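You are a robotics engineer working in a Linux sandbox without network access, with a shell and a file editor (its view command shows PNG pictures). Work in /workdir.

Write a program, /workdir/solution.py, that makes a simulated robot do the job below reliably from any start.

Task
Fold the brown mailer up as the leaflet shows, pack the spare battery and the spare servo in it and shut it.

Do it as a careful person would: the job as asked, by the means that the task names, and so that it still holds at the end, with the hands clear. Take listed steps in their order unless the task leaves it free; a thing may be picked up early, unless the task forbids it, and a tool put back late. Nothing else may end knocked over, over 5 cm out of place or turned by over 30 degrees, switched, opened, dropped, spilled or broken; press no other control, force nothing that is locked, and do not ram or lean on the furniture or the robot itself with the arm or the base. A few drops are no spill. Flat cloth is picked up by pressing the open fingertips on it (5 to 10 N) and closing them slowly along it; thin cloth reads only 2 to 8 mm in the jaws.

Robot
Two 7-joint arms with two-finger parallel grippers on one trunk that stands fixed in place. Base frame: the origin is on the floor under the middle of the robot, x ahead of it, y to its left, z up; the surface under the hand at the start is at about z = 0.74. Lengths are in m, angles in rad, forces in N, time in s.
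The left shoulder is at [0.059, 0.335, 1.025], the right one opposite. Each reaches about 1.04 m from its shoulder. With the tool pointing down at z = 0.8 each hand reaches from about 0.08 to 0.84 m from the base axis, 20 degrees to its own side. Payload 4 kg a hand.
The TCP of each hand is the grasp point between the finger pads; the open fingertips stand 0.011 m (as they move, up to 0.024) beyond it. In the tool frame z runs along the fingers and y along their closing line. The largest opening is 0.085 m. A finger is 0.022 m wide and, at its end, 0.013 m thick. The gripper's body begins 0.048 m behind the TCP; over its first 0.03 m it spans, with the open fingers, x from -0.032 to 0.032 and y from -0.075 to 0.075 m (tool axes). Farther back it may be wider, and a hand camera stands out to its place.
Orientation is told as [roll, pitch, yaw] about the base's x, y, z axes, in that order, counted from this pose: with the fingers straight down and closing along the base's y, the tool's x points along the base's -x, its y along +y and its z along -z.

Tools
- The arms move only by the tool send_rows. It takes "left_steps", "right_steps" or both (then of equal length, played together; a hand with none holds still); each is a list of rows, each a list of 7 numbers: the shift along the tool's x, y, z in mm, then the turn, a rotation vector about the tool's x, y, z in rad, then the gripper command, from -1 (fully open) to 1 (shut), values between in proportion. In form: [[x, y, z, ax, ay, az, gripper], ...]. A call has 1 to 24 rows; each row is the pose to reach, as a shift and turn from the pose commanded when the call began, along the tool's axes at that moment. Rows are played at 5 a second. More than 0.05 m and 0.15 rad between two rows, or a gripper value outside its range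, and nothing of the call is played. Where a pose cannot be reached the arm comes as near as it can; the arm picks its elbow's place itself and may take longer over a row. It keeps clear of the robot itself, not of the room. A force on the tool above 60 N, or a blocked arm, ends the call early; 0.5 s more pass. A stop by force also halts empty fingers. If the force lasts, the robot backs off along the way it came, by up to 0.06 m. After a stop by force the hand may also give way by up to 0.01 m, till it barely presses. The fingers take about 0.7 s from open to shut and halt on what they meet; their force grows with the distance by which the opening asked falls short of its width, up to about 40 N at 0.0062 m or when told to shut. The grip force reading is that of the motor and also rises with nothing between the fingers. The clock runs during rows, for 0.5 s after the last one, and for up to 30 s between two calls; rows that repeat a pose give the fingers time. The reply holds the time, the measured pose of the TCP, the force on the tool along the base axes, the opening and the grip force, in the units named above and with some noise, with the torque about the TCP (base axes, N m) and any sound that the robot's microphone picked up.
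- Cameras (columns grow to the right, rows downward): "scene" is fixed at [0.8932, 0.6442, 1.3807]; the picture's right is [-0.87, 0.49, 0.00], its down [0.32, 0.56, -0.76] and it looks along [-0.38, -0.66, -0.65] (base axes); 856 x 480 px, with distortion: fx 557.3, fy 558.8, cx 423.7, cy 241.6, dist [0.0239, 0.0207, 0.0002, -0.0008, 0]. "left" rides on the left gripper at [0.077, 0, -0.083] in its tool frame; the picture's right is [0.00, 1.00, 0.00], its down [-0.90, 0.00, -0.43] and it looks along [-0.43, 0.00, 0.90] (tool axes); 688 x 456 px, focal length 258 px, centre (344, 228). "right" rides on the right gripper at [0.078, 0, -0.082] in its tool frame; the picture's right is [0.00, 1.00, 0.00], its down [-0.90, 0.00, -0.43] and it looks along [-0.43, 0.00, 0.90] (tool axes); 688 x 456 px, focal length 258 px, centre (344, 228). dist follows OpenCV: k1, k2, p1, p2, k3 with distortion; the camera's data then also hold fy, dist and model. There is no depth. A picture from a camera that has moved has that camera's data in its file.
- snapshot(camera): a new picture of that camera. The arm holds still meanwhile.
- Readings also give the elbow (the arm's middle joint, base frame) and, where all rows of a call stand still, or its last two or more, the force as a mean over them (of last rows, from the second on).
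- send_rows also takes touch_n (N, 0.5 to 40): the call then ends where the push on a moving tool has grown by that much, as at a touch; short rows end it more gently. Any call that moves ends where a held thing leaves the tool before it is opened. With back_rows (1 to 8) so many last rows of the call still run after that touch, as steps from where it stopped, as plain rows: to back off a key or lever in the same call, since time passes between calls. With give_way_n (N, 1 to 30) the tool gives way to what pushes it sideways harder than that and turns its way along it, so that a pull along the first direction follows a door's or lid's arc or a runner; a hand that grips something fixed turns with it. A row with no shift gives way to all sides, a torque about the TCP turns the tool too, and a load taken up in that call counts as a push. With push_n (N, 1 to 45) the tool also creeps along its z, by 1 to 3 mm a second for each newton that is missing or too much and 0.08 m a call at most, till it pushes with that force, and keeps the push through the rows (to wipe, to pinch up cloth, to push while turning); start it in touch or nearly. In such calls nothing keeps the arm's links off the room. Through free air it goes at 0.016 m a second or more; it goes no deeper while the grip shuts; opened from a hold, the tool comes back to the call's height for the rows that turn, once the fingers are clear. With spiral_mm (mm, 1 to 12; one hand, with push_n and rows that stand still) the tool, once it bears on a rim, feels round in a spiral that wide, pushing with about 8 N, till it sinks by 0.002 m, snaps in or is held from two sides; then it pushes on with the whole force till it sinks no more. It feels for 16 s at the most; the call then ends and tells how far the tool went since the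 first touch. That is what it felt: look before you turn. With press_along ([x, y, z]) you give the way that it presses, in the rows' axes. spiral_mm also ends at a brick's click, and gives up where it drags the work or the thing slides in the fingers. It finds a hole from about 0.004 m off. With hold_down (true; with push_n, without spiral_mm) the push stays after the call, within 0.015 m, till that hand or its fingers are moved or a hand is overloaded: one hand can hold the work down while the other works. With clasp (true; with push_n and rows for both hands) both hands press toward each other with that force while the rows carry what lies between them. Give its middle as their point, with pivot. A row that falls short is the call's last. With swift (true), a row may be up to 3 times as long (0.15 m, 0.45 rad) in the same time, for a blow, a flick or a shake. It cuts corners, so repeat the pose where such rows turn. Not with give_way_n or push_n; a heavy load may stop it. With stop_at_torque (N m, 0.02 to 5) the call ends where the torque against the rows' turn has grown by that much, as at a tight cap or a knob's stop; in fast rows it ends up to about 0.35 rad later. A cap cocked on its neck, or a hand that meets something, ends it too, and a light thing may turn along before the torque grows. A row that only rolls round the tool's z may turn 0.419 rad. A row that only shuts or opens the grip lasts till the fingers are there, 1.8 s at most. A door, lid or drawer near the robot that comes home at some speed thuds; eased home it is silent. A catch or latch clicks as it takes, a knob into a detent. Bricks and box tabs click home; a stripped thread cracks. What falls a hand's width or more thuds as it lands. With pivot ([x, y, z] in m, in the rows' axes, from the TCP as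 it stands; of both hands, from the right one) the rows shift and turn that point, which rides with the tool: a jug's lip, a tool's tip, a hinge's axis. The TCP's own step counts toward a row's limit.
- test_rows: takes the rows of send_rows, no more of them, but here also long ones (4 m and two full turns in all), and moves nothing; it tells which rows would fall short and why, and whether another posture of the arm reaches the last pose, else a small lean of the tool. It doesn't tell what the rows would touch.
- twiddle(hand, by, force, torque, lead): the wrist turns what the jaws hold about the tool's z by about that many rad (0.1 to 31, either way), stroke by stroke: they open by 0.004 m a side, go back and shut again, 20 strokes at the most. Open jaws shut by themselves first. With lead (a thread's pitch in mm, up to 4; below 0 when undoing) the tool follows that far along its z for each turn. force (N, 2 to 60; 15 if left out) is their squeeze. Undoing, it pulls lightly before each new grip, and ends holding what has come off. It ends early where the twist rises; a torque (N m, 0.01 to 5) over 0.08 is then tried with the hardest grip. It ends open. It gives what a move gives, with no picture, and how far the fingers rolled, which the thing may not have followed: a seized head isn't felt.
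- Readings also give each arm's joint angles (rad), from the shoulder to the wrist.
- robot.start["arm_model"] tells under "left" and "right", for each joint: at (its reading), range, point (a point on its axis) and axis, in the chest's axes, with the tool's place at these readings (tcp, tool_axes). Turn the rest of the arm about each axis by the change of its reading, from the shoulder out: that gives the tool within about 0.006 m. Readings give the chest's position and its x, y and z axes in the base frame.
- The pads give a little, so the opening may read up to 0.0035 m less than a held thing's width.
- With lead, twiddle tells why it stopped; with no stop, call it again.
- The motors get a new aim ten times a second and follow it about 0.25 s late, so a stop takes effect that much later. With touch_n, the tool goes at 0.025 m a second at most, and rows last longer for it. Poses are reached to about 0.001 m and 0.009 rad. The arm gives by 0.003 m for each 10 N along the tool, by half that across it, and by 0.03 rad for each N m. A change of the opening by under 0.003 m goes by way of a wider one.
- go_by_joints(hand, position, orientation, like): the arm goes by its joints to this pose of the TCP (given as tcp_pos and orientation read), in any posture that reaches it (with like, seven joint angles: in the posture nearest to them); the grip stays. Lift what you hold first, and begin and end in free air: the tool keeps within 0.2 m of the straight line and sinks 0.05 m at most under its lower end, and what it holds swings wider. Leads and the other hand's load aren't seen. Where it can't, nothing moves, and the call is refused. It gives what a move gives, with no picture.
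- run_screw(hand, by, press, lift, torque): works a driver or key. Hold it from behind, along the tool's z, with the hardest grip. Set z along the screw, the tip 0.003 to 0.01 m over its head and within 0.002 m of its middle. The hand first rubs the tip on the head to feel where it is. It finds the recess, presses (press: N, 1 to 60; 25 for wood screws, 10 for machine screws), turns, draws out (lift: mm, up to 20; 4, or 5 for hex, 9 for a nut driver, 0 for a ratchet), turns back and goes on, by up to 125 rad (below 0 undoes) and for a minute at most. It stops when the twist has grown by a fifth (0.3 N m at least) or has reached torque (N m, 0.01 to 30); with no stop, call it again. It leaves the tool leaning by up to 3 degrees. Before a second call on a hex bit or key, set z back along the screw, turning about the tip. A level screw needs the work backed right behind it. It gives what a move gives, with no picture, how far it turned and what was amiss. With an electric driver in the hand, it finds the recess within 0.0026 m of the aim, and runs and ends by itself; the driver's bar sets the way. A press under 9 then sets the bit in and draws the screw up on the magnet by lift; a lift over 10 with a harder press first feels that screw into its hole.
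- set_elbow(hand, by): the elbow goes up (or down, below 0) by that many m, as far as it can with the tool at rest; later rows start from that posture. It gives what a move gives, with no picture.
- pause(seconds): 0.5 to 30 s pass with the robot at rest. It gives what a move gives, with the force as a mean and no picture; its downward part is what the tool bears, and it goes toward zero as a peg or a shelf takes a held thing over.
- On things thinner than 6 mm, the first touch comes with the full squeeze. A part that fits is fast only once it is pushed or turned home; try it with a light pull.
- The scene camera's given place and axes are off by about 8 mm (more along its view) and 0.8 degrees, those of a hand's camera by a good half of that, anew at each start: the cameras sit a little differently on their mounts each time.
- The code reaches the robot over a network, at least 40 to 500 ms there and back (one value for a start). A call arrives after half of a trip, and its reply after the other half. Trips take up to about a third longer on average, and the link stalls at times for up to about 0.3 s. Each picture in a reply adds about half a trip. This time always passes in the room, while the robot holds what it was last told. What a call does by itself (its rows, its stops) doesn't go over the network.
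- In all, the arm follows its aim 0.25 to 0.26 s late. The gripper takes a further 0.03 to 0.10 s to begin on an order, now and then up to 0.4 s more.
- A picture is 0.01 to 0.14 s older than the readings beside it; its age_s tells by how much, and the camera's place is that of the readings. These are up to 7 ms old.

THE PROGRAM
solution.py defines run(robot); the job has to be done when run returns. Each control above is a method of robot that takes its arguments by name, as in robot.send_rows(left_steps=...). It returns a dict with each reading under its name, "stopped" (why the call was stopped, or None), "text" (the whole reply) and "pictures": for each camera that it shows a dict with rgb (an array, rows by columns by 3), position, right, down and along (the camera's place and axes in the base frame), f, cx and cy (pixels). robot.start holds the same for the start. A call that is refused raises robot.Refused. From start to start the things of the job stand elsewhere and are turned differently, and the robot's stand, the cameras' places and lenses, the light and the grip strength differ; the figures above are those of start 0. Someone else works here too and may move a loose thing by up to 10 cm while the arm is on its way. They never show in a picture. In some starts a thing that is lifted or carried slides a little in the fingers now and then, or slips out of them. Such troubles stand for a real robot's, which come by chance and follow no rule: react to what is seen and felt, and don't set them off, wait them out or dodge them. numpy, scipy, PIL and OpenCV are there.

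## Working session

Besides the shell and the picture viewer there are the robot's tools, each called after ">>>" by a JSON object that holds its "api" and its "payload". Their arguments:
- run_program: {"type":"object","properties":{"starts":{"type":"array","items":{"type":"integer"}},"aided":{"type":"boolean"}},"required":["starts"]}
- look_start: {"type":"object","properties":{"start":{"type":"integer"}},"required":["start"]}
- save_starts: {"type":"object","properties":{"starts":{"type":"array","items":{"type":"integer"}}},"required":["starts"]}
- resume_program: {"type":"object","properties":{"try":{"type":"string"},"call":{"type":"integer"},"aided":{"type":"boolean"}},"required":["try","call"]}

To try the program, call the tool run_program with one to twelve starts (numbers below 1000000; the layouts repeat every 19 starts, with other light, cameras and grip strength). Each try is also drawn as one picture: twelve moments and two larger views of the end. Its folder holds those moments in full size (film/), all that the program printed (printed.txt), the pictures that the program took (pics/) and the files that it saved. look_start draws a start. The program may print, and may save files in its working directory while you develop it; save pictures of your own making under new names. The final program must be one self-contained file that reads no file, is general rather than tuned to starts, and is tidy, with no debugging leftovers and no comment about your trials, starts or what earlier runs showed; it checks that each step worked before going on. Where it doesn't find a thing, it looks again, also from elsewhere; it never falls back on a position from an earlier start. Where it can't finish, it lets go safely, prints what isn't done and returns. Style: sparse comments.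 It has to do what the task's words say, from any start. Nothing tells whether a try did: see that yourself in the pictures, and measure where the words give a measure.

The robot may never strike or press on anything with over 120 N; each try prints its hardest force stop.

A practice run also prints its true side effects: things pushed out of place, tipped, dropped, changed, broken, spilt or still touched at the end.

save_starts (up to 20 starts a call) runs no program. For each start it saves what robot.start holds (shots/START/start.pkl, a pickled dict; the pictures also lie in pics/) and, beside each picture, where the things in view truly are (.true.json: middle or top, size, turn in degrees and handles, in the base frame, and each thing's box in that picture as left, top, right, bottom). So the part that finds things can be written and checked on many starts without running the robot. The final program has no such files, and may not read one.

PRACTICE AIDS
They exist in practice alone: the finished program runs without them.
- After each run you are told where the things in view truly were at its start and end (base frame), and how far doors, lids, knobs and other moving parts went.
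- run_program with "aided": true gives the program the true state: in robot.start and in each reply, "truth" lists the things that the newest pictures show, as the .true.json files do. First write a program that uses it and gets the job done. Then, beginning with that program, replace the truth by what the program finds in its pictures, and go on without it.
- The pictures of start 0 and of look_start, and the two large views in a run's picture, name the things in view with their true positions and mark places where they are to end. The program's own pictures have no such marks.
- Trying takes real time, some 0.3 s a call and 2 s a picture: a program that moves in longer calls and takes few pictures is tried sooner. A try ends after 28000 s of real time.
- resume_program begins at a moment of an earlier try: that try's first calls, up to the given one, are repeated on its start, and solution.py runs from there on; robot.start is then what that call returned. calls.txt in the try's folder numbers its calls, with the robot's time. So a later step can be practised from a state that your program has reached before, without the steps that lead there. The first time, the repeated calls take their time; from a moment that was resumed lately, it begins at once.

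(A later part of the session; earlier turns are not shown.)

View /workdir/tmp/a.png

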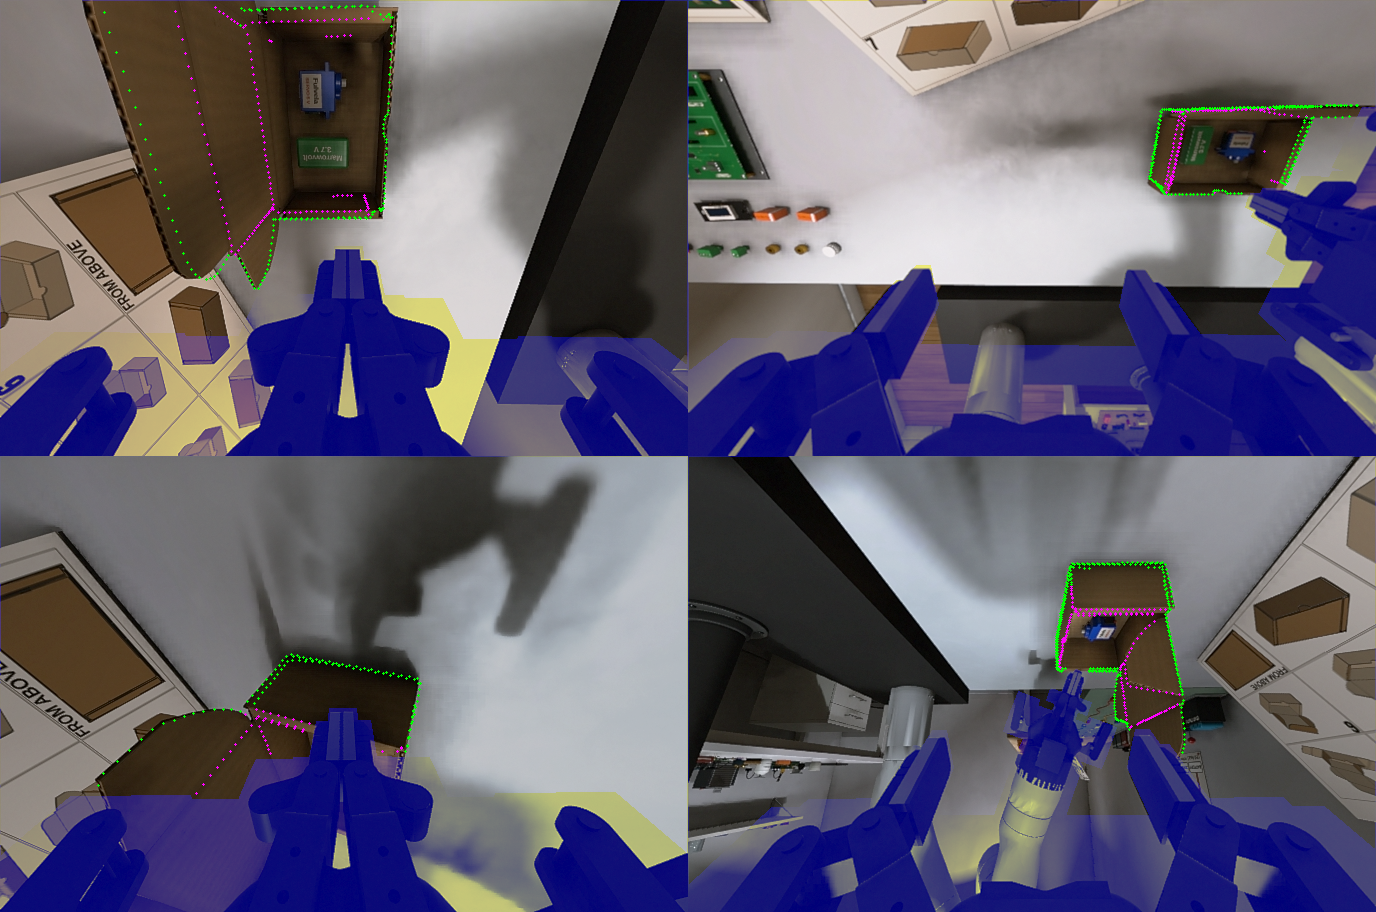

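```bash
cd /workdir; wc -l src/*.py dev/*.py; cat src/a_geometry.py src/b_arms.py
```

```text
   155 src/a_geometry.py
   178 src/b_arms.py
   111 src/c_blank.py
   239 src/d_sight.py
   116 src/e_table.py
   104 src/f_poses.py
   161 src/g_bench.py
   461 src/h_job.py
    15 dev/e1.py
    16 dev/e10.py
    44 dev/e11.py
     9 dev/e12.py
    43 dev/e13.py
    20 dev/e14.py
    12 dev/e15.py
     3 dev/e16.py
     6 dev/e17.py
     3 dev/e18.py
    15 dev/e19.py
    20 dev/e2.py
     6 dev/e20.py
    13 dev/e21.py
     5 dev/e22.py
    10 dev/e23.py
    26 dev/e3.py
     9 dev/e4.py
    18 dev/e5.py
    35 dev/e6.py
    16 dev/e7.py
    23 dev/e8.py
    32 dev/e9.py
    95 dev/harness.py
   146 dev/lib0.py
    81 dev/lib1.py
    49 dev/lib2.py
    75 dev/lib3.py
    93 dev/lib4.py
    37 dev/model.py
    22 dev/off.py
     1 dev/opt.py
    22 dev/probe.py
    19 dev/s1.py
    54 dev/sim.py
  2618 total
"""Folds the brown mailer, packs the battery and the servo in it and shuts it.

Lengths are in mm and angles in degrees. The mailer's frame has its origin under the middle
of its floor, x to the right and y toward the lid. A side is +1 for right and -1 for left,
for the hands as for the flaps. A pose is (TCP position, tool axes, finger gap).
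"""
import collections
import itertools
import re

import cv2
import numpy as np
from scipy.spatial.transform import Rotation

X, Y, Z = np.eye(3)
RIGHT, LEFT = SIDES = 1, -1
NAME = {RIGHT: 'right', LEFT: 'left'}
DOWN = np.diag([-1., 1., -1.])
TIP = np.array([(i * x, j * y, z) for x, y, z in ((11, 6.5, 0), (7.5, 13, -6)) for i in SIDES for j in SIDES])


class Failed(Exception):
    pass


def check(condition, trouble):
    if not condition:
        raise Failed(trouble)


def V(*a):
    return np.array(a, float)


def cosd(a):
    return np.cos(np.radians(a))


def sind(a):
    return np.sin(np.radians(a))


def wrap(a):
    return (a + 180) % 360 - 180


def norm(v):
    return float(np.linalg.norm(v))


def unit(v):
    return np.asarray(v, float) / norm(v)


def rotvec(v):
    return cv2.Rodrigues(np.asarray(v, float))[0]


def rot(axis, a):
    return rotvec(unit(axis) * np.radians(a))


def turn_of(R):
    return Rotation.from_matrix(R).as_rotvec()


def sweep(a, b, step):
    return list(np.linspace(a, b, int(np.ceil(abs(b - a) / step)) + 1))


def keyed(keys, step):
    """Keyframes filled in so that their first three numbers change by small steps."""
    keys = np.array(keys, float)
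    out = [keys[0]]
    for a, b in zip(keys, keys[1:]):
        n = int(max(1, np.ceil(np.abs(b - a)[:3].sum() / step)))
        out += [a + (b - a) * k / n for k in range(1, n + 1)]
    return out


class Frame:
    def __init__(self, x, y, yaw, z):
        self.origin, self.yaw, self.R = V(x, y, z), yaw, rot(Z, yaw)

    def to_base(self, p):
        return self.origin + np.asarray(p, float) @ self.R.T

    def from_base(self, p):
        return (p - self.origin) @ self.R

    def pose(self, pose):
        return self.to_base(pose[0]), self.R @ pose[1], pose[2]

    def moved(self, dx, dy, dyaw=0, dz=0):
        return Frame(self.origin[0] + dx, self.origin[1] + dy, self.yaw + dyaw, self.origin[2] + dz)

    def apart(self, other):
        """How far a point 120 mm from the middle may be from its place in the other frame."""
        return norm(self.origin - other.origin) + 2.1 * abs(wrap(self.yaw - other.yaw))


def hand(heading, lean_x=0, lean_y=0, side=RIGHT):
    """Tool axes with the camera's side at this heading and the wrist leaning toward +x, +y; mirrored for LEFT."""
    if side == LEFT:
        heading, lean_x = 180 - heading, -lean_x
    return rotvec(np.radians([-lean_y, lean_x, 0])) @ rot(Z, heading - 180) @ DOWN


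def heading_and_lean(R):
    axis = np.cross(Z, -R[:, 2])
    lean = axis * np.arctan2(norm(axis), -R[2, 2]) / max(norm(axis), 1e-9)
    x = rotvec(-lean) @ R[:, 0]
    return np.degrees(np.arctan2(x[1], x[0])), lean


def tip_length(gap):
    return float(np.interp(gap, [0, 10, 20, 40, 60, 85], [24, 24.3, 24.1, 22.5, 19, 11]))


def put(tip, R, gap=0, at=(0, 0)):
    """The pose that brings the point `at` of the fingertips' plane to `tip`."""
    return np.array(tip, float) - R @ V(at[0], at[1], tip_length(gap)), R, gap


def shifted(pose, *by):
    return pose[0] + V(*by), pose[1], pose[2]


def opened(pose, gap):
    return pose[0], pose[1], gap


def hand_boxes(gap):
    """The hand's bulk: the corners of boxes in tool axes."""
    t, g = tip_length(gap), gap / 2
    finger = [(11, g, g + 6.5, t - 37.5, t), (7.5, g + 6.5, g + 13, t - 39, t - 6), (13.5, g + 1, g + 31, t - 58, t - 39),
              (19.5, max(2, g - 12), g + 16, -60, t - 45), (19.5, 42, 75, -98, -36)]
    boxes = [((-x, s * y0, z0), (x, s * y1, z1)) for s in SIDES for x, y0, y1, z0, z1 in finger]
    boxes += [((-32, -42, -100), (32, 42, -48)), ((-44, -44, -330), (44, 44, -100)),
              ((36, -15, -128), (101, 15, -82)), ((36, -46, -195), (88, 46, -150))]
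    return np.array([list(itertools.product(*zip(*box))) for box in boxes], float)


def hand_points(pose):
    p, R, gap = pose
    boxes, shares = hand_boxes(gap), np.array(list(itertools.product(np.linspace(0, 1, 4), repeat=3)))
    return (boxes[:, :1] + shares * (boxes[:, -1:] - boxes[:, :1])).reshape(-1, 3) @ R.T + p


def clearance(pose, points):
    """How far the points keep from the hand; below 0 if some are inside it."""
    boxes, local = hand_boxes(pose[2]), ((points - pose[0]) @ pose[1])[:, None]
    return np.maximum(boxes.min(1) - local, local - boxes.max(1)).max(2).min()


class Arms:
    WRIST = 311
    EASY_POSTURE = [-.2, .4, -.5, 1.4, .2, 1.4, -.3]

    def __init__(self, robot):
        self.robot, self.reply, self.heard = robot, robot.start, ''
        chest, models = V(*robot.start['chest position']), robot.start['arm_model']
        self.shoulder = {s: (chest + models[NAME[s]]['point'][1]) * 1000 for s in SIDES}
        self.aim = {s: self.pose(s) for s in SIDES}

    def call(self, tool, **arguments):
        reply = getattr(self.robot, tool)(**arguments)
        self.heard += ''.join(re.findall(r'^heard.*', reply['text'], re.M))
        if tool != 'snapshot':
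            self.reply = reply
        return reply

    def read(self, s, what):
        return np.array(self.reply[NAME[s] + '_' + what], float)

    def force(self, s):
        return self.read(s, 'ft_force')

    def gap(self, s):
        return float(self.read(s, 'finger_gap')) * 1000

    def pose(self, s):
        R = Rotation.from_euler('xyz', self.read(s, 'orientation')).as_matrix() @ DOWN
        return self.read(s, 'tcp_pos') * 1000, R, min(85, self.gap(s))

    def tip(self, s):
        p, R, gap = self.pose(s)
        return p + R[:, 2] * tip_length(gap)

    def sync(self, s):
        self.aim[s] = opened(self.pose(s), self.aim[s][2])

    def wait(self, seconds):
        self.call('pause', seconds=seconds)

    def to_wrist(self, s, p, R):
        return p - self.WRIST * R[:, 2] - self.shoulder[s]

    def stretch(self, s, p, R=DOWN):
        return np.linalg.norm(self.to_wrist(s, p, R), axis=-1)

    def twist(self, s, pose):
        """The hand's heading, counted from the way that its arm points: about the angle of its last joint."""
        x, y, _ = self.to_wrist(s, *pose[:2])
        return wrap(s * (heading_and_lean(pose[1])[0] - np.degrees(np.arctan2(y, x))) - 20) + 20

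    def rest(self, s):
        return V(430, -s * 270, 1050), hand(0), 85

    def flipped(self, s):
        return abs(self.read(s, 'joint angles')[[0, 2, 4]]).max() > 2.1

    def unwind(self, s):
        """Rises and goes to the rest pose by the joints, in a posture that is far from their ends."""
        p, R, gap = self.rest(s)
        self.play({s: [shifted(self.aim[s], 0, 0, max(0, p[2] - 30 - self.aim[s][0][2]))]}, 40)
        orientation = Rotation.from_matrix(R @ DOWN).as_euler('xyz').tolist()
        self.call('go_by_joints', hand=NAME[s], position=(p / 1000).tolist(), orientation=orientation, like=self.EASY_POSTURE)
        self.sync(s)

    def raise_elbow(self, s):
        """Brings back an elbow that has drifted far to either side."""
        axis = unit(self.to_wrist(s, *self.aim[s][:2]))
        up, arm = unit(Z - axis * axis[2]), self.read(s, 'elbow') * 1000 - self.shoulder[s]
        high, out = arm @ up, arm @ np.cross(axis, up) * s
        swivel = np.degrees(np.arctan2(out, high))
        if not -25 < swivel < 50:
            by = (np.hypot(out, high) * cosd(np.clip(swivel, 0, 25)) - high) * up[2]
            self.call('set_elbow', hand=NAME[s], by=float(by) / 1000)

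    def fill(self, paths, step):
        """Rows for the hands in step with each other; a shorter path waits at its end."""
        rows, last = {s: [] for s in paths}, {s: self.aim[s] for s in paths}
        for i in range(max(map(len, paths.values()))):
            goal = {s: path[min(i, len(path) - 1)] for s, path in paths.items()}
            turn = {s: turn_of(last[s][1].T @ goal[s][1]) for s in paths}
            n = int(max(max(norm(goal[s][0] - last[s][0]) / step, norm(turn[s]) / .14) for s in paths)) + 1
            for s, k in itertools.product(paths, np.arange(1, n + 1) / n):
                (p0, R0, g0), (p1, _, g1) = last[s], goal[s]
                rows[s].append((p0 + (p1 - p0) * k, R0 @ rotvec(turn[s] * k), g0 + (g1 - g0) * k))
            last = goal
        return rows

    def steps(self, rows):
        return {NAME[s] + '_steps': [[*map(float, self.aim[s][1].T @ (p - self.aim[s][0])),
                                      *map(float, turn_of(self.aim[s][1].T @ R)), float(np.clip(1 - gap / 42.5, -1, 1))]
                                     for p, R, gap in path] for s, path in rows.items()}

    def play(self, paths, step=25, **options):
        """Runs the hands through their poses; returns why it ended early, if it did."""
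        rows = self.fill(paths, step)
        while any(rows.values()):
            batch = {s: path[:24] for s, path in rows.items()}
            self.call('send_rows', **self.steps(batch), **options)
            text, stopped = self.reply['text'], self.reply['stopped']
            self.aim.update({s: path[-1] for s, path in batch.items()})
            stopped = stopped or next((why for why in ('out of reach', 'as much as was asked') if why in text), None)
            if stopped or 'push_n' in options:
                for s in rows:
                    self.sync(s)
            if stopped and ('held thing left' not in stopped or options):
                return stopped
            if stopped:
                done = max(1, int(re.search(r'row (\d+)', stopped).group(1)) - 1)
                rest = {s: path[done:] or path[-1:] for s, path in rows.items()}
                rows = self.fill(rest, 48)
            else:
                rows = {s: path[24:] for s, path in rows.items()}
        return None

    def glide(self, s, goal, top):
        """Up to `top`, across while turning the way that the last joint allows, and down to the goal."""
        (p0, R0, g0), (p1, R1, g1) = self.aim[s], goal
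        (a0, lean0), (a1, lean1) = heading_and_lean(R0), heading_and_lean(R1)
        twist, q = self.twist(s, self.aim[s]), np.degrees(self.read(s, 'joint angles'))
        if abs(q[4]) < 90:
            twist += 360 * round((q[6] + q[4] * cosd(q[5]) - twist) / 360)
        turn = wrap(a1 - a0) + 360 * round((s * (self.twist(s, goal) - twist) - wrap(a1 - a0)) / 360)
        lowest, highest = max(top, min(p0[2], p1[2])), max(top, p0[2], p1[2])
        n = int(max(norm((p1 - p0)[:2]) / 42, (abs(np.radians(turn)) + norm(lean1 - lean0)) / .135)) + 1
        across = []
        for k in np.linspace(0, 1, n + 1):
            p, R = V(*(p0 + (p1 - p0) * k)[:2], highest), rotvec(lean0 + (lean1 - lean0) * k) @ hand(a0 + turn * k)
            while self.stretch(s, p, R) > 700 and p[2] > lowest + 5:
                p[2] -= 5
            across.append((p, R, g0 + (g1 - g0) * k))
        return ([(V(*p0[:2], z), R0, g0) for z in sweep(p0[2], across[0][0][2], 42)[1:]] + across[1:]
                + [(V(*p1[:2], z), R1, g1) for z in sweep(across[-1][0][2], p1[2], 35)[1:]])

    def room(self, plan):
        """How near the hands come to each other, up to a safe distance, if these paths are played in turn."""
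        poses, least = dict(self.aim), 40
        for paths in plan:
            for k in range(max(map(len, paths.values()))):
                poses.update({s: path[min(k, len(path) - 1)] for s, path in paths.items()})
                least = min(least, clearance(poses[RIGHT], hand_points(poses[LEFT])))
        return least

    def reach(self, goals, top=0, again=True):
        """Moves through free air: both hands at once, or one after the other if that keeps them farther apart."""
        paths = {s: self.glide(s, goal, top) for s, goal in goals.items()}
        plans = [[paths]] + [[{s: paths[s]}, {-s: paths[-s]}] for s in paths if -s in paths]
        for paths in max(plans, key=self.room):
            stopped = self.play(paths, 48)
            if stopped == 'out of reach' and again:
                for s in [s for s in paths if f'{NAME[s]} hand out of reach' in self.reply['text']]:
                    self.unwind(s)
                return self.reach(goals, top, False)
            check(not stopped, f'a hand did not get to its place ({stopped})')
        for s in goals:
            self.raise_elbow(s)

    def bear(self, s, force, shift=None):
        """Pushes straight down and keeps that push while the other hand works."""
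        path = [self.aim[s]] * 8 if shift is None else [shifted(self.aim[s], *shift * k) for k in (.5, 1, 1, 1)]
        self.play({s: path}, push_n=force, hold_down=True, press_along=(-Z @ self.aim[s][1]).tolist())

    def lift(self, *sides, by=60, gap=None):
        """Takes the load off, opens if asked to, and rises."""
        paths = {}
        for s in sides:
            load = self.force(s) * (norm(self.force(s)) > 3)
            free = shifted(self.aim[s], *load * V(.8, .8, .4))
            paths[s] = [shifted(self.aim[s], *load * V(.4, .4, .2)), free, free]
            if gap is not None:
                free = opened(free, gap)
                paths[s] += [free, free]
            paths[s] += [shifted(free, 0, 0, z) for z in (4, 12, by)]
        self.play(paths)
        for s in sides:
            self.sync(s)
```

```bash
cd /workdir; cat src/c_blank.py src/d_sight.py
```

```text
def arc(x, y, radius, a, b):
    return [(x + radius * cosd(k), y + radius * sind(k)) for k in np.linspace(a, b, 5)]


def cut_panels():
    """name: (parent, point on the crease, its direction, outline) in the flat blank."""
    def both(half):
        return half + [(-x, y) for x, y in half[::-1]]

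    panels = {'floor': (None, (0, 0), (1, 0), both([(78.3, -46.5), (78.3, 46.5)])),
              'front': ('floor', (0, -46.5), (-1, 0), both(arc(0, -98.5, 10, 90, 0) + [(75, -98.5), (75, -46.5)])),
              'back': ('floor', (0, 46.5), (1, 0), both([(75, 46.5), (75, 99.6)])),
              'lid': ('back', (0, 99.6), (1, 0), both([(67.3, 99.6), (67.3, 189.1)])),
              'tuck': ('lid', (0, 189.1), (1, 0), both([(62, 189.1)] + arc(40, 213.5, 22, 0, 90)))}
    ear = [(75, 49), (113, 49), (117, 53), (117, 81.5), (92, 96.5), (75, 97.5)]
    paired = {'front ear': ('front', 75, [(x, -y) for x, y in ear[::-1]]),
              'back ear': ('back', 75, ear),
              'outer': ('floor', 78.3, [(78.3, -48), (131.3, -48), (131.3, 48), (78.3, 48)]),
              'top': ('outer', 131.3, [(131.3, -44), (138.2, -44), (138.2, 44), (131.3, 44)]),
              'inner': ('top', 138.2, [(138.2, -44), (189, -41), (189, -9), (191.5, -8), (191.5, 8), (189, 9),
                                       (189, 41), (138.2, 44)]),
              'wing': ('lid', 67.3, [(67.3, 102), (76, 104), (85, 109), (94, 117), (102, 127), (111.3, 143),
                                     (111.3, 167), (67.3, 182)])}
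    for s, (name, (parent, x, outline)) in itertools.product(SIDES, paired.items()):
        panels[name, s] = ((parent, s) if parent in paired else parent, (s * x, 0), (0, -s),
                           [(s * a, b) for a, b in outline[::s]])
    return panels


class Blank:
    """The card as panels 3 mm thick, hinged at half their thickness."""
    PANELS = cut_panels()
    NAMES = list(PANELS)

    def __init__(self):
        self.label = np.full((1000, 1000), -1, 'i2')
        self.moves = np.eye(len(self.NAMES), dtype=bool)
        self.parent, rim = [], []
        for k, (parent, _, _, outline) in enumerate(self.PANELS.values()):
            self.parent.append(self.NAMES.index(parent) if parent else 0)
            self.moves[k] |= self.moves[self.parent[k]]
            corners = np.array(outline)
            cv2.fillPoly(self.label, [np.round(corners * 2 + 500).astype('i4')], k)
            for a, b in zip(corners, np.roll(corners, -1, 0)):
                n = int(norm(b - a) / 5 + .3)
                rim += [(*(a + (b - a) * (i + .5) / n), 1.5, *unit(b - a), 0, k) for i in range(n)]
        rim = np.array(rim)
        self.points, self.along, self.owner = rim[:, :3], rim[:, 3:6], rim[:, 6].astype(int)
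        self.outward = np.cross(self.along, Z)
        self.pivots = np.array([(*p[1], 1.5) for p in self.PANELS.values()])
        self.axes = np.array([(*p[2], 0.) for p in self.PANELS.values()])

    def fold(self, angles):
        """Each panel's rotation and shift from its place in the flat blank."""
        R, t = [np.eye(3)], [np.zeros(3)]
        for k, name in enumerate(self.NAMES[1:], 1):
            up = self.parent[k]
            R.append(R[up] @ rotvec(self.axes[k] * np.radians(angles.get(name, 0))))
            t.append(R[up] @ self.pivots[k] + t[up] - R[k] @ self.pivots[k])
        return np.array(R), np.array(t)

    def beyond(self, creases):
        """Which panels turn with any of these creases."""
        return self.moves[:, [self.NAMES.index(name) for name in creases]].any(1)

    def first_hit(self, R, t, eye, points):
        """Where the rays from the eye through the points meet card, as a share of the way to the points."""
        e = np.einsum('kj,kji->ki', eye - t, R)[:, None]
        d = (points - eye) @ R
        share = (1.5 - e[..., 2]) / np.where(abs(d[..., 2]) < 1e-6, 1e-6, d[..., 2])
        u, v = np.clip((e[..., :2] + share[..., None] * d[..., :2]) * 2 + 500.5, 0, 999).astype(int).transpose(2, 0, 1)
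        hit = (self.label[v, u] == np.arange(len(R))[:, None]) & (share > 0)
        return np.where(hit, share, np.inf).min(0)

    def edges(self, angles, eye, panels=None):
        """Panel edges in sight of the eye: points, outward directions, panels and whether no card is behind."""
        R, t = self.fold(angles)
        pick = slice(None) if panels is None else panels[self.owner]
        owner = self.owner[pick]
        middle, along, outward = (np.einsum('nij,nj->ni', R[owner], v[pick]) for v in (self.points, self.along, self.outward))
        middle, normal = middle + t[owner], R[owner][:, :, 2]
        ray = middle - eye
        distance = np.linalg.norm(ray, axis=1)
        across = np.cross(ray, along)
        length = np.linalg.norm(across, axis=1)
        across *= (np.sign((across * outward).sum(1)) / (length + 1e-9))[:, None]
        near, outer = -np.sign((ray * normal).sum(1)), np.sign((across * normal).sum(1))
        points = middle + normal * (1.5 * (near + RIM_SHARE * (outer - near)))[:, None]
        seen = (self.first_hit(R, t, eye, points) > 1 - 4 / distance) & (length > .3 * distance)
        beyond = np.min([self.first_hit(R, t, eye, points + across * (1.5 + distance * k)[:, None]) for k in (.008, .02)], 0)
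        seen &= beyond > 1 + 4 / distance
        return points[seen], across[seen], owner[seen], np.isinf(beyond[seen])

    def levers(self, angles, points, owner, creases):
        """How the points move for a degree at each of these creases."""
        R, t = self.fold(angles)
        return [np.radians(np.cross(R[k] @ self.axes[k], points - R[k] @ self.pivots[k] - t[k]))
                * self.moves[owner, k][:, None] for k in creases]

    def filling(self, angles, step=4):
        """Points all over the card."""
        R, t = self.fold(angles)
        v, u = np.array(np.nonzero(self.label[::2 * step, ::2 * step] >= 0)) * 2 * step
        owner, points = self.label[v, u], np.c_[u / 2 - 250, v / 2 - 250, np.full(len(u), 1.5)]
        return np.einsum('nij,nj->ni', R[owner], points) + t[owner]


RIM_SHARE = .5
BLANK = Blank()


def sample(image, uv):
    uv = np.asarray(uv, 'f4')
    return cv2.remap(image, uv[..., 0], uv[..., 1], cv2.INTER_LINEAR, borderMode=cv2.BORDER_REPLICATE)


def blur(image, sigma):
    return cv2.GaussianBlur(image, (0, 0), sigma)


def warmth(rgb):
    return np.log((rgb[..., 0] + 5) / (rgb[..., 2] + 5))


class View:
    """A hand camera's picture. `mount` is that camera's shared correction: shift and turn in its own axes."""

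    def __init__(self, picture, side, mount, hands):
        self.rgb = np.asarray(picture['rgb'], 'f4')
        self.side, self.mount = side, mount
        self.f, self.centre = picture['f'], V(picture['cx'], picture['cy']) - .5
        self.given = V(*picture['position']) * 1000, rotvec(turn_of(np.array([picture[k] for k in ('right', 'down', 'along')]).T))
        self.update()
        covered = np.zeros(self.rgb.shape[:2], 'u1')
        for p, R, gap in hands:
            for box in hand_boxes(gap) @ R.T + p:
                uv, depth = self.project(np.linspace(box[::2], box[1::2], 9).reshape(-1, 3))
                if (depth > 12).sum() > 2:
                    cv2.fillConvexPoly(covered, cv2.convexHull(np.round(uv[depth > 12]).astype('i4')), 1)
        covered[[0, -1]], covered[:, [0, -1]] = 1, 1
        self.room = cv2.distanceTransform(1 - covered, cv2.DIST_L2, 3)

    def update(self):
        p, R = self.given
        self.eye, self.axes = p + R @ self.mount[:3], R @ rotvec(np.radians(self.mount[3:]))

    def project(self, points):
        q = (points - self.eye) @ self.axes
        return self.centre + self.f * q[..., :2] / np.maximum(q[..., 2:], 1), q[..., 2]

    def cast(self, uv, z):
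        ray = np.c_[(uv - self.centre) / self.f, np.ones(len(uv))] @ self.axes.T
        return self.eye + ray * ((z - self.eye[2]) / ray[:, 2])[:, None]

    def from_above(self, grid):
        """The picture's colours at these points of the room, and where it shows them."""
        uv, depth = self.project(grid)
        return sample(self.rgb, uv), (sample(self.room, uv) > 4) & (depth > 20)

    def edges(self, frame, angles, panels=None):
        points, across, owner, free = BLANK.edges(angles, frame.from_base(self.eye), panels)
        if not len(points):
            return points, across, owner, free, np.zeros((0, 2)), np.zeros((0, 2))
        uv, depth = self.project(frame.to_base(points))
        normal = self.project(frame.to_base(points + across))[0] - uv
        normal /= np.linalg.norm(normal, axis=1)[:, None] + 1e-9
        shown = (sample(self.room, uv[None])[0] > 5) & (depth > 25)
        return tuple(v[shown] for v in (points, across, owner, free, uv, normal))

    def profiles(self, uv, normal, span):
        """The colours across each edge point, and how much the card's colour fades at each pixel on the way."""
        line = uv[:, None] + normal[:, None] * np.arange(-span - 3, span + 4)[:, None]
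        tangent = (normal[:, ::-1] * (1, -1))[:, None]
        rgb = np.mean([sample(self.rgb, line + tangent * k) for k in (-2, -1, 0, 1, 2)], 0)
        warm, n = warmth(rgb), 2 * span + 1
        step = sum(warm[:, k:k + n] - warm[:, 6 - k:6 - k + n] for k in range(3)) / 3
        return rgb, step * (sample(self.room, line)[:, 3:-3] > 2)

    def support(self, frame, angles, panels):
        """By how much the edges of these panels that the picture bears out outnumber the others."""
        _, _, _, free, uv, normal = self.edges(frame, angles, panels)
        if not len(uv):
            return 0
        rgb, step = self.profiles(uv, normal, 2)
        light = np.log(rgb.sum(2) + 15)
        line = np.minimum(abs(light[:, 4:-2] - light[:, 2:-4]).max(1) / .2, 1)
        outline = np.clip((step * (.6, .9, 1, .9, .6)).max(1) / np.maximum(step.max(1), .4), 0, 1)
        card = warmth(rgb[:, :3]).mean(1) > .3
        return (card * np.where(free, np.maximum(outline, .5 * line), .8 * line) - .45).sum()

    def find_outline(self, uv, normal, span):
        """How many pixels along its normal each point lies from a step out of card colour, and if there is one."""
        (rgb, step), rows = self.profiles(uv, normal, span), np.arange(len(uv))
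        best = (np.minimum(step, .5 + step / 5) * (1 - .4 * np.linspace(-1, 1, 2 * span + 1) ** 2)).argmax(1)
        near = rgb[rows[:, None], best[:, None] + np.arange(7)]
        card = near[..., 0] - near[..., 2] * (near[:, 5:, 0].sum(1) / (near[:, 5:, 2].sum(1) + 1))[:, None]
        fall = np.maximum(-np.diff(card), 0) ** 2 + 1e-6
        return best - span + fall @ (np.arange(6) - 2.5) / fall.sum(1), step[rows, best] > .25


def fit(views, frame, angles, spread, panels=None, spans=(14, 8, 5, 3, 3), calibrate=False):
    """Lays the model's outline on the pictures. `spread` tells how far each crease may be from its given angle.

    Returns the frame, the angles and the share of the outline that was found where the model has it.
    """
    creases = [BLANK.NAMES.index(name) for name in spread]
    mounts = {v.side: v.mount for v in views} if calibrate else {}
    prior = 1 / V(30, 30, 10, *spread.values(), *[5, 5, 5, .6, .6, .6] * len(mounts)) ** 2
    n, angles, share = 3 + len(creases), dict(angles), 0
    change = np.r_[np.zeros(n), np.ravel(list(mounts.values()))]
    for span in spans:
        rows, misses, total = [], [], 0
        for view in views:
            points, across, owner, free, uv, normal = view.edges(frame, angles, panels)
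            if not free.any():
                continue
            points, across, owner, uv, normal = (v[free] for v in (points, across, owner, uv, normal))
            miss, found = view.find_outline(uv, normal, span)
            world, out = frame.to_base(points), across @ frame.R.T
            J = np.zeros((len(points), len(prior)))
            J[:, :2] = out[:, :2]
            J[:, 2:n] = np.transpose([(lever * across).sum(1) for lever in
                                      [np.radians(np.cross(Z, points))] + BLANK.levers(angles, points, owner, creases)])
            if calibrate:
                k = n + 6 * list(mounts).index(view.side)
                J[:, k:k + 6] = -np.c_[out @ view.axes, np.radians(np.cross(world - view.eye, out)) @ view.axes]
            rows.append((J * np.linalg.norm(view.project(world + out)[0] - uv, axis=1)[:, None])[found])
            misses.append(miss[found])
            total += len(points)
        if not total:
            break
        J, miss, step = np.vstack(rows), np.concatenate(misses), np.zeros(len(prior))
        for scale in span * V(1, .7, .5, .35, .25, .25):
            weight = .1 / (1 + ((miss - J @ step) / scale) ** 2) ** 2
            step = np.linalg.solve(J.T * weight @ J + np.diag(prior), J.T @ (weight * miss) - prior * change)
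        change += step
        frame = frame.moved(*step[:3])
        angles.update({name: angles.get(name, 0) + d for name, d in zip(spread, step[3:])})
        for mount, d in zip(mounts.values(), step[n:].reshape(-1, 6)):
            mount += d
        for view in views:
            view.update()
        share = (abs(miss - J @ step) < 1.5).sum() / max(total, 60)
    return frame, angles, share


def table_grid(z, cell):
    return np.stack([*np.meshgrid(np.arange(60., 1000, cell), np.arange(-560., 700, cell), indexing='ij'),
                     np.full((len(range(60, 1000, cell)), len(range(-560, 700, cell))), z)], -1)


def find_blank(views, z):
    """Searches the whole table for the flat blank's outline."""
    cell, half = 4, 64
    grid = table_grid(z, cell)
    slope, count = np.zeros((2, *grid.shape[:2]), 'f4'), 0
    for view in views:
        rgb, shown = view.from_above(grid)
        step = np.array(np.gradient(blur(warmth(rgb), 1.5)))
        slope += step / np.maximum(np.hypot(*step), .12) * cv2.erode(shown.astype('u1'), np.ones((5, 5)))
        count = count + shown
    slope /= np.maximum(count, 1)
    points, across, _, free = BLANK.edges({}, V(0, 50, 1e4))
    found = []
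    for yaw in range(-180, 180, 4):
        R = rot(Z, yaw)
        i, j = np.round(points[free] @ R.T / cell + half).astype(int).T[:2]
        kernel = np.zeros((2, 2 * half + 1, 2 * half + 1), 'f4')
        kernel[:, i, j] = -(across[free] @ R.T).T[:2]
        score = sum(cv2.filter2D(s, -1, k, borderType=cv2.BORDER_CONSTANT) for s, k in zip(slope, kernel))
        at = np.unravel_index(score.argmax(), score.shape)
        found.append((score[at] / free.sum(), *grid[at][:2], yaw))
    score, x, y, yaw = max(found)
    return Frame(x, y, yaw, z), score


def search(views, frame, angles, panels):
    """Searches round the mailer's last place for the outline of these panels."""
    shifts = np.array([(x, y, 0) for x in range(-120, 121, 6) for y in range(-120, 121, 6)])
    slopes = []
    for view in views:
        slope = np.dstack(np.gradient(blur(warmth(view.rgb), 3))[::-1])
        slopes.append(slope / np.maximum(np.linalg.norm(slope, axis=2), .04)[..., None] * (view.room > 5)[..., None])
    found = []
    for turn in range(-48, 49, 4):
        turned, score = frame.moved(0, 0, turn), np.zeros(len(shifts))
        for view, slope in zip(views, slopes):
            points, across, _, free = BLANK.edges(angles, turned.from_base(view.eye), panels)
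            points, across = turned.to_base(points[free][::2]), across[free][::2] @ turned.R.T
            if len(points):
                normal = view.project(points + across)[0] - view.project(points)[0]
                normal /= np.linalg.norm(normal, axis=1)[:, None] + 1e-9
                score -= (sample(slope, view.project(points + shifts[:, None])[0]) * normal).sum((1, 2))
        found.append((score.max(), *shifts[score.argmax(), :2], turn))
    return frame.moved(*max(found)[1:])


def hue(rgb, channel):
    """From 0 to 1: how far this colour channel stands out above the other two."""
    tone = np.log(rgb + 10)
    return np.clip((tone[..., channel] - np.delete(tone, channel, -1).max(-1) - .1) / .2, 0, 1)


def find_item(views, item, frame):
    """Searches the whole table for a patch of the item's colour and size."""
    grid = table_grid(frame.origin[2] + 12, 4)
    total, count = 0, 0
    for view in views:
        rgb, shown = view.from_above(grid)
        total, count = total + hue(rgb, ITEMS[item].channel) * shown, count + shown
    radius = np.hypot(*np.mgrid[-48:49:4, -48:49:4])
    middle, ring = radius < 22, (radius > 38) & (radius < 49)
    score = cv2.filter2D((total / np.maximum(count, 1)).astype('f4'), -1, middle / middle.sum() - 4 * ring / ring.sum())
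    score -= np.maximum(np.linalg.norm(grid - frame.origin, axis=2) - 400, 0) / 300
    at = np.unravel_index(score.argmax(), score.shape)
    return grid[at] if score[at] > .15 else None


def find_grip(view, item, near):
    """The frame in which the fingers, closing along x, take the item, and the offset of its middle along y."""
    kind, half = ITEMS[item], 70
    u = np.arange(-half, half + 1.)
    grid = near + np.stack([*np.meshgrid(u, u), np.full((len(u), len(u)), 3)], -1)
    rgb, shown = view.from_above(grid)
    colour = (hue(rgb, kind.channel) * shown).astype('f4')
    square = np.stack(np.meshgrid(u[half - 36:half + 37], u[half - 36:half + 37]), -1)
    for boxes, label, offset in kind.faces:
        found = []
        for yaw in range(0, 360, 3):
            local = square @ rot(Z, yaw)[:2, :2]
            depth = [np.minimum(local - b[:2], b[2:] - local).min(2) for b in (label, *boxes)]
            inside = np.clip(np.max(depth[1:], 0) + .5, 0, 1)
            weight = inside * (depth[0] < 0) - (1 - inside) * (np.max(depth[1:], 0) > -7)
            score = cv2.filter2D(colour, -1, weight, borderType=cv2.BORDER_CONSTANT)
            at = np.unravel_index(score.argmax(), score.shape)
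            found.append((score[at] / weight[weight > 0].sum(), *grid[at][:2], yaw))
        score, x, y, yaw = max(found)
        if score > .5:
            return Frame(x, y, yaw, near[2] - 12), offset
    return None


# Each face that an item may show: its coloured boxes and its label as (x0, y0, x1, y1) about the grip, and its middle.
Item = collections.namedtuple('Item', 'channel width faces')
ITEMS = {'battery': Item(1, 30, [([(-15, -26, 15, 26)], (-7, -21, 7, 21), 0),
                                 ([(-8, -26, 8, 26)], (0, 0, 0, 0), 0)]),
         'servo': Item(2, 33, [([(-16.5, -9.5, 16.5, 21.5), (-22.5, 14.5, 22.5, 18), (-8, 21, 8, 26)], (-14, -10, 14, 11), 8),
                               ([(-8.5, -17, 8.5, 17)], (0, 0, 0, 0), 0)])}
```

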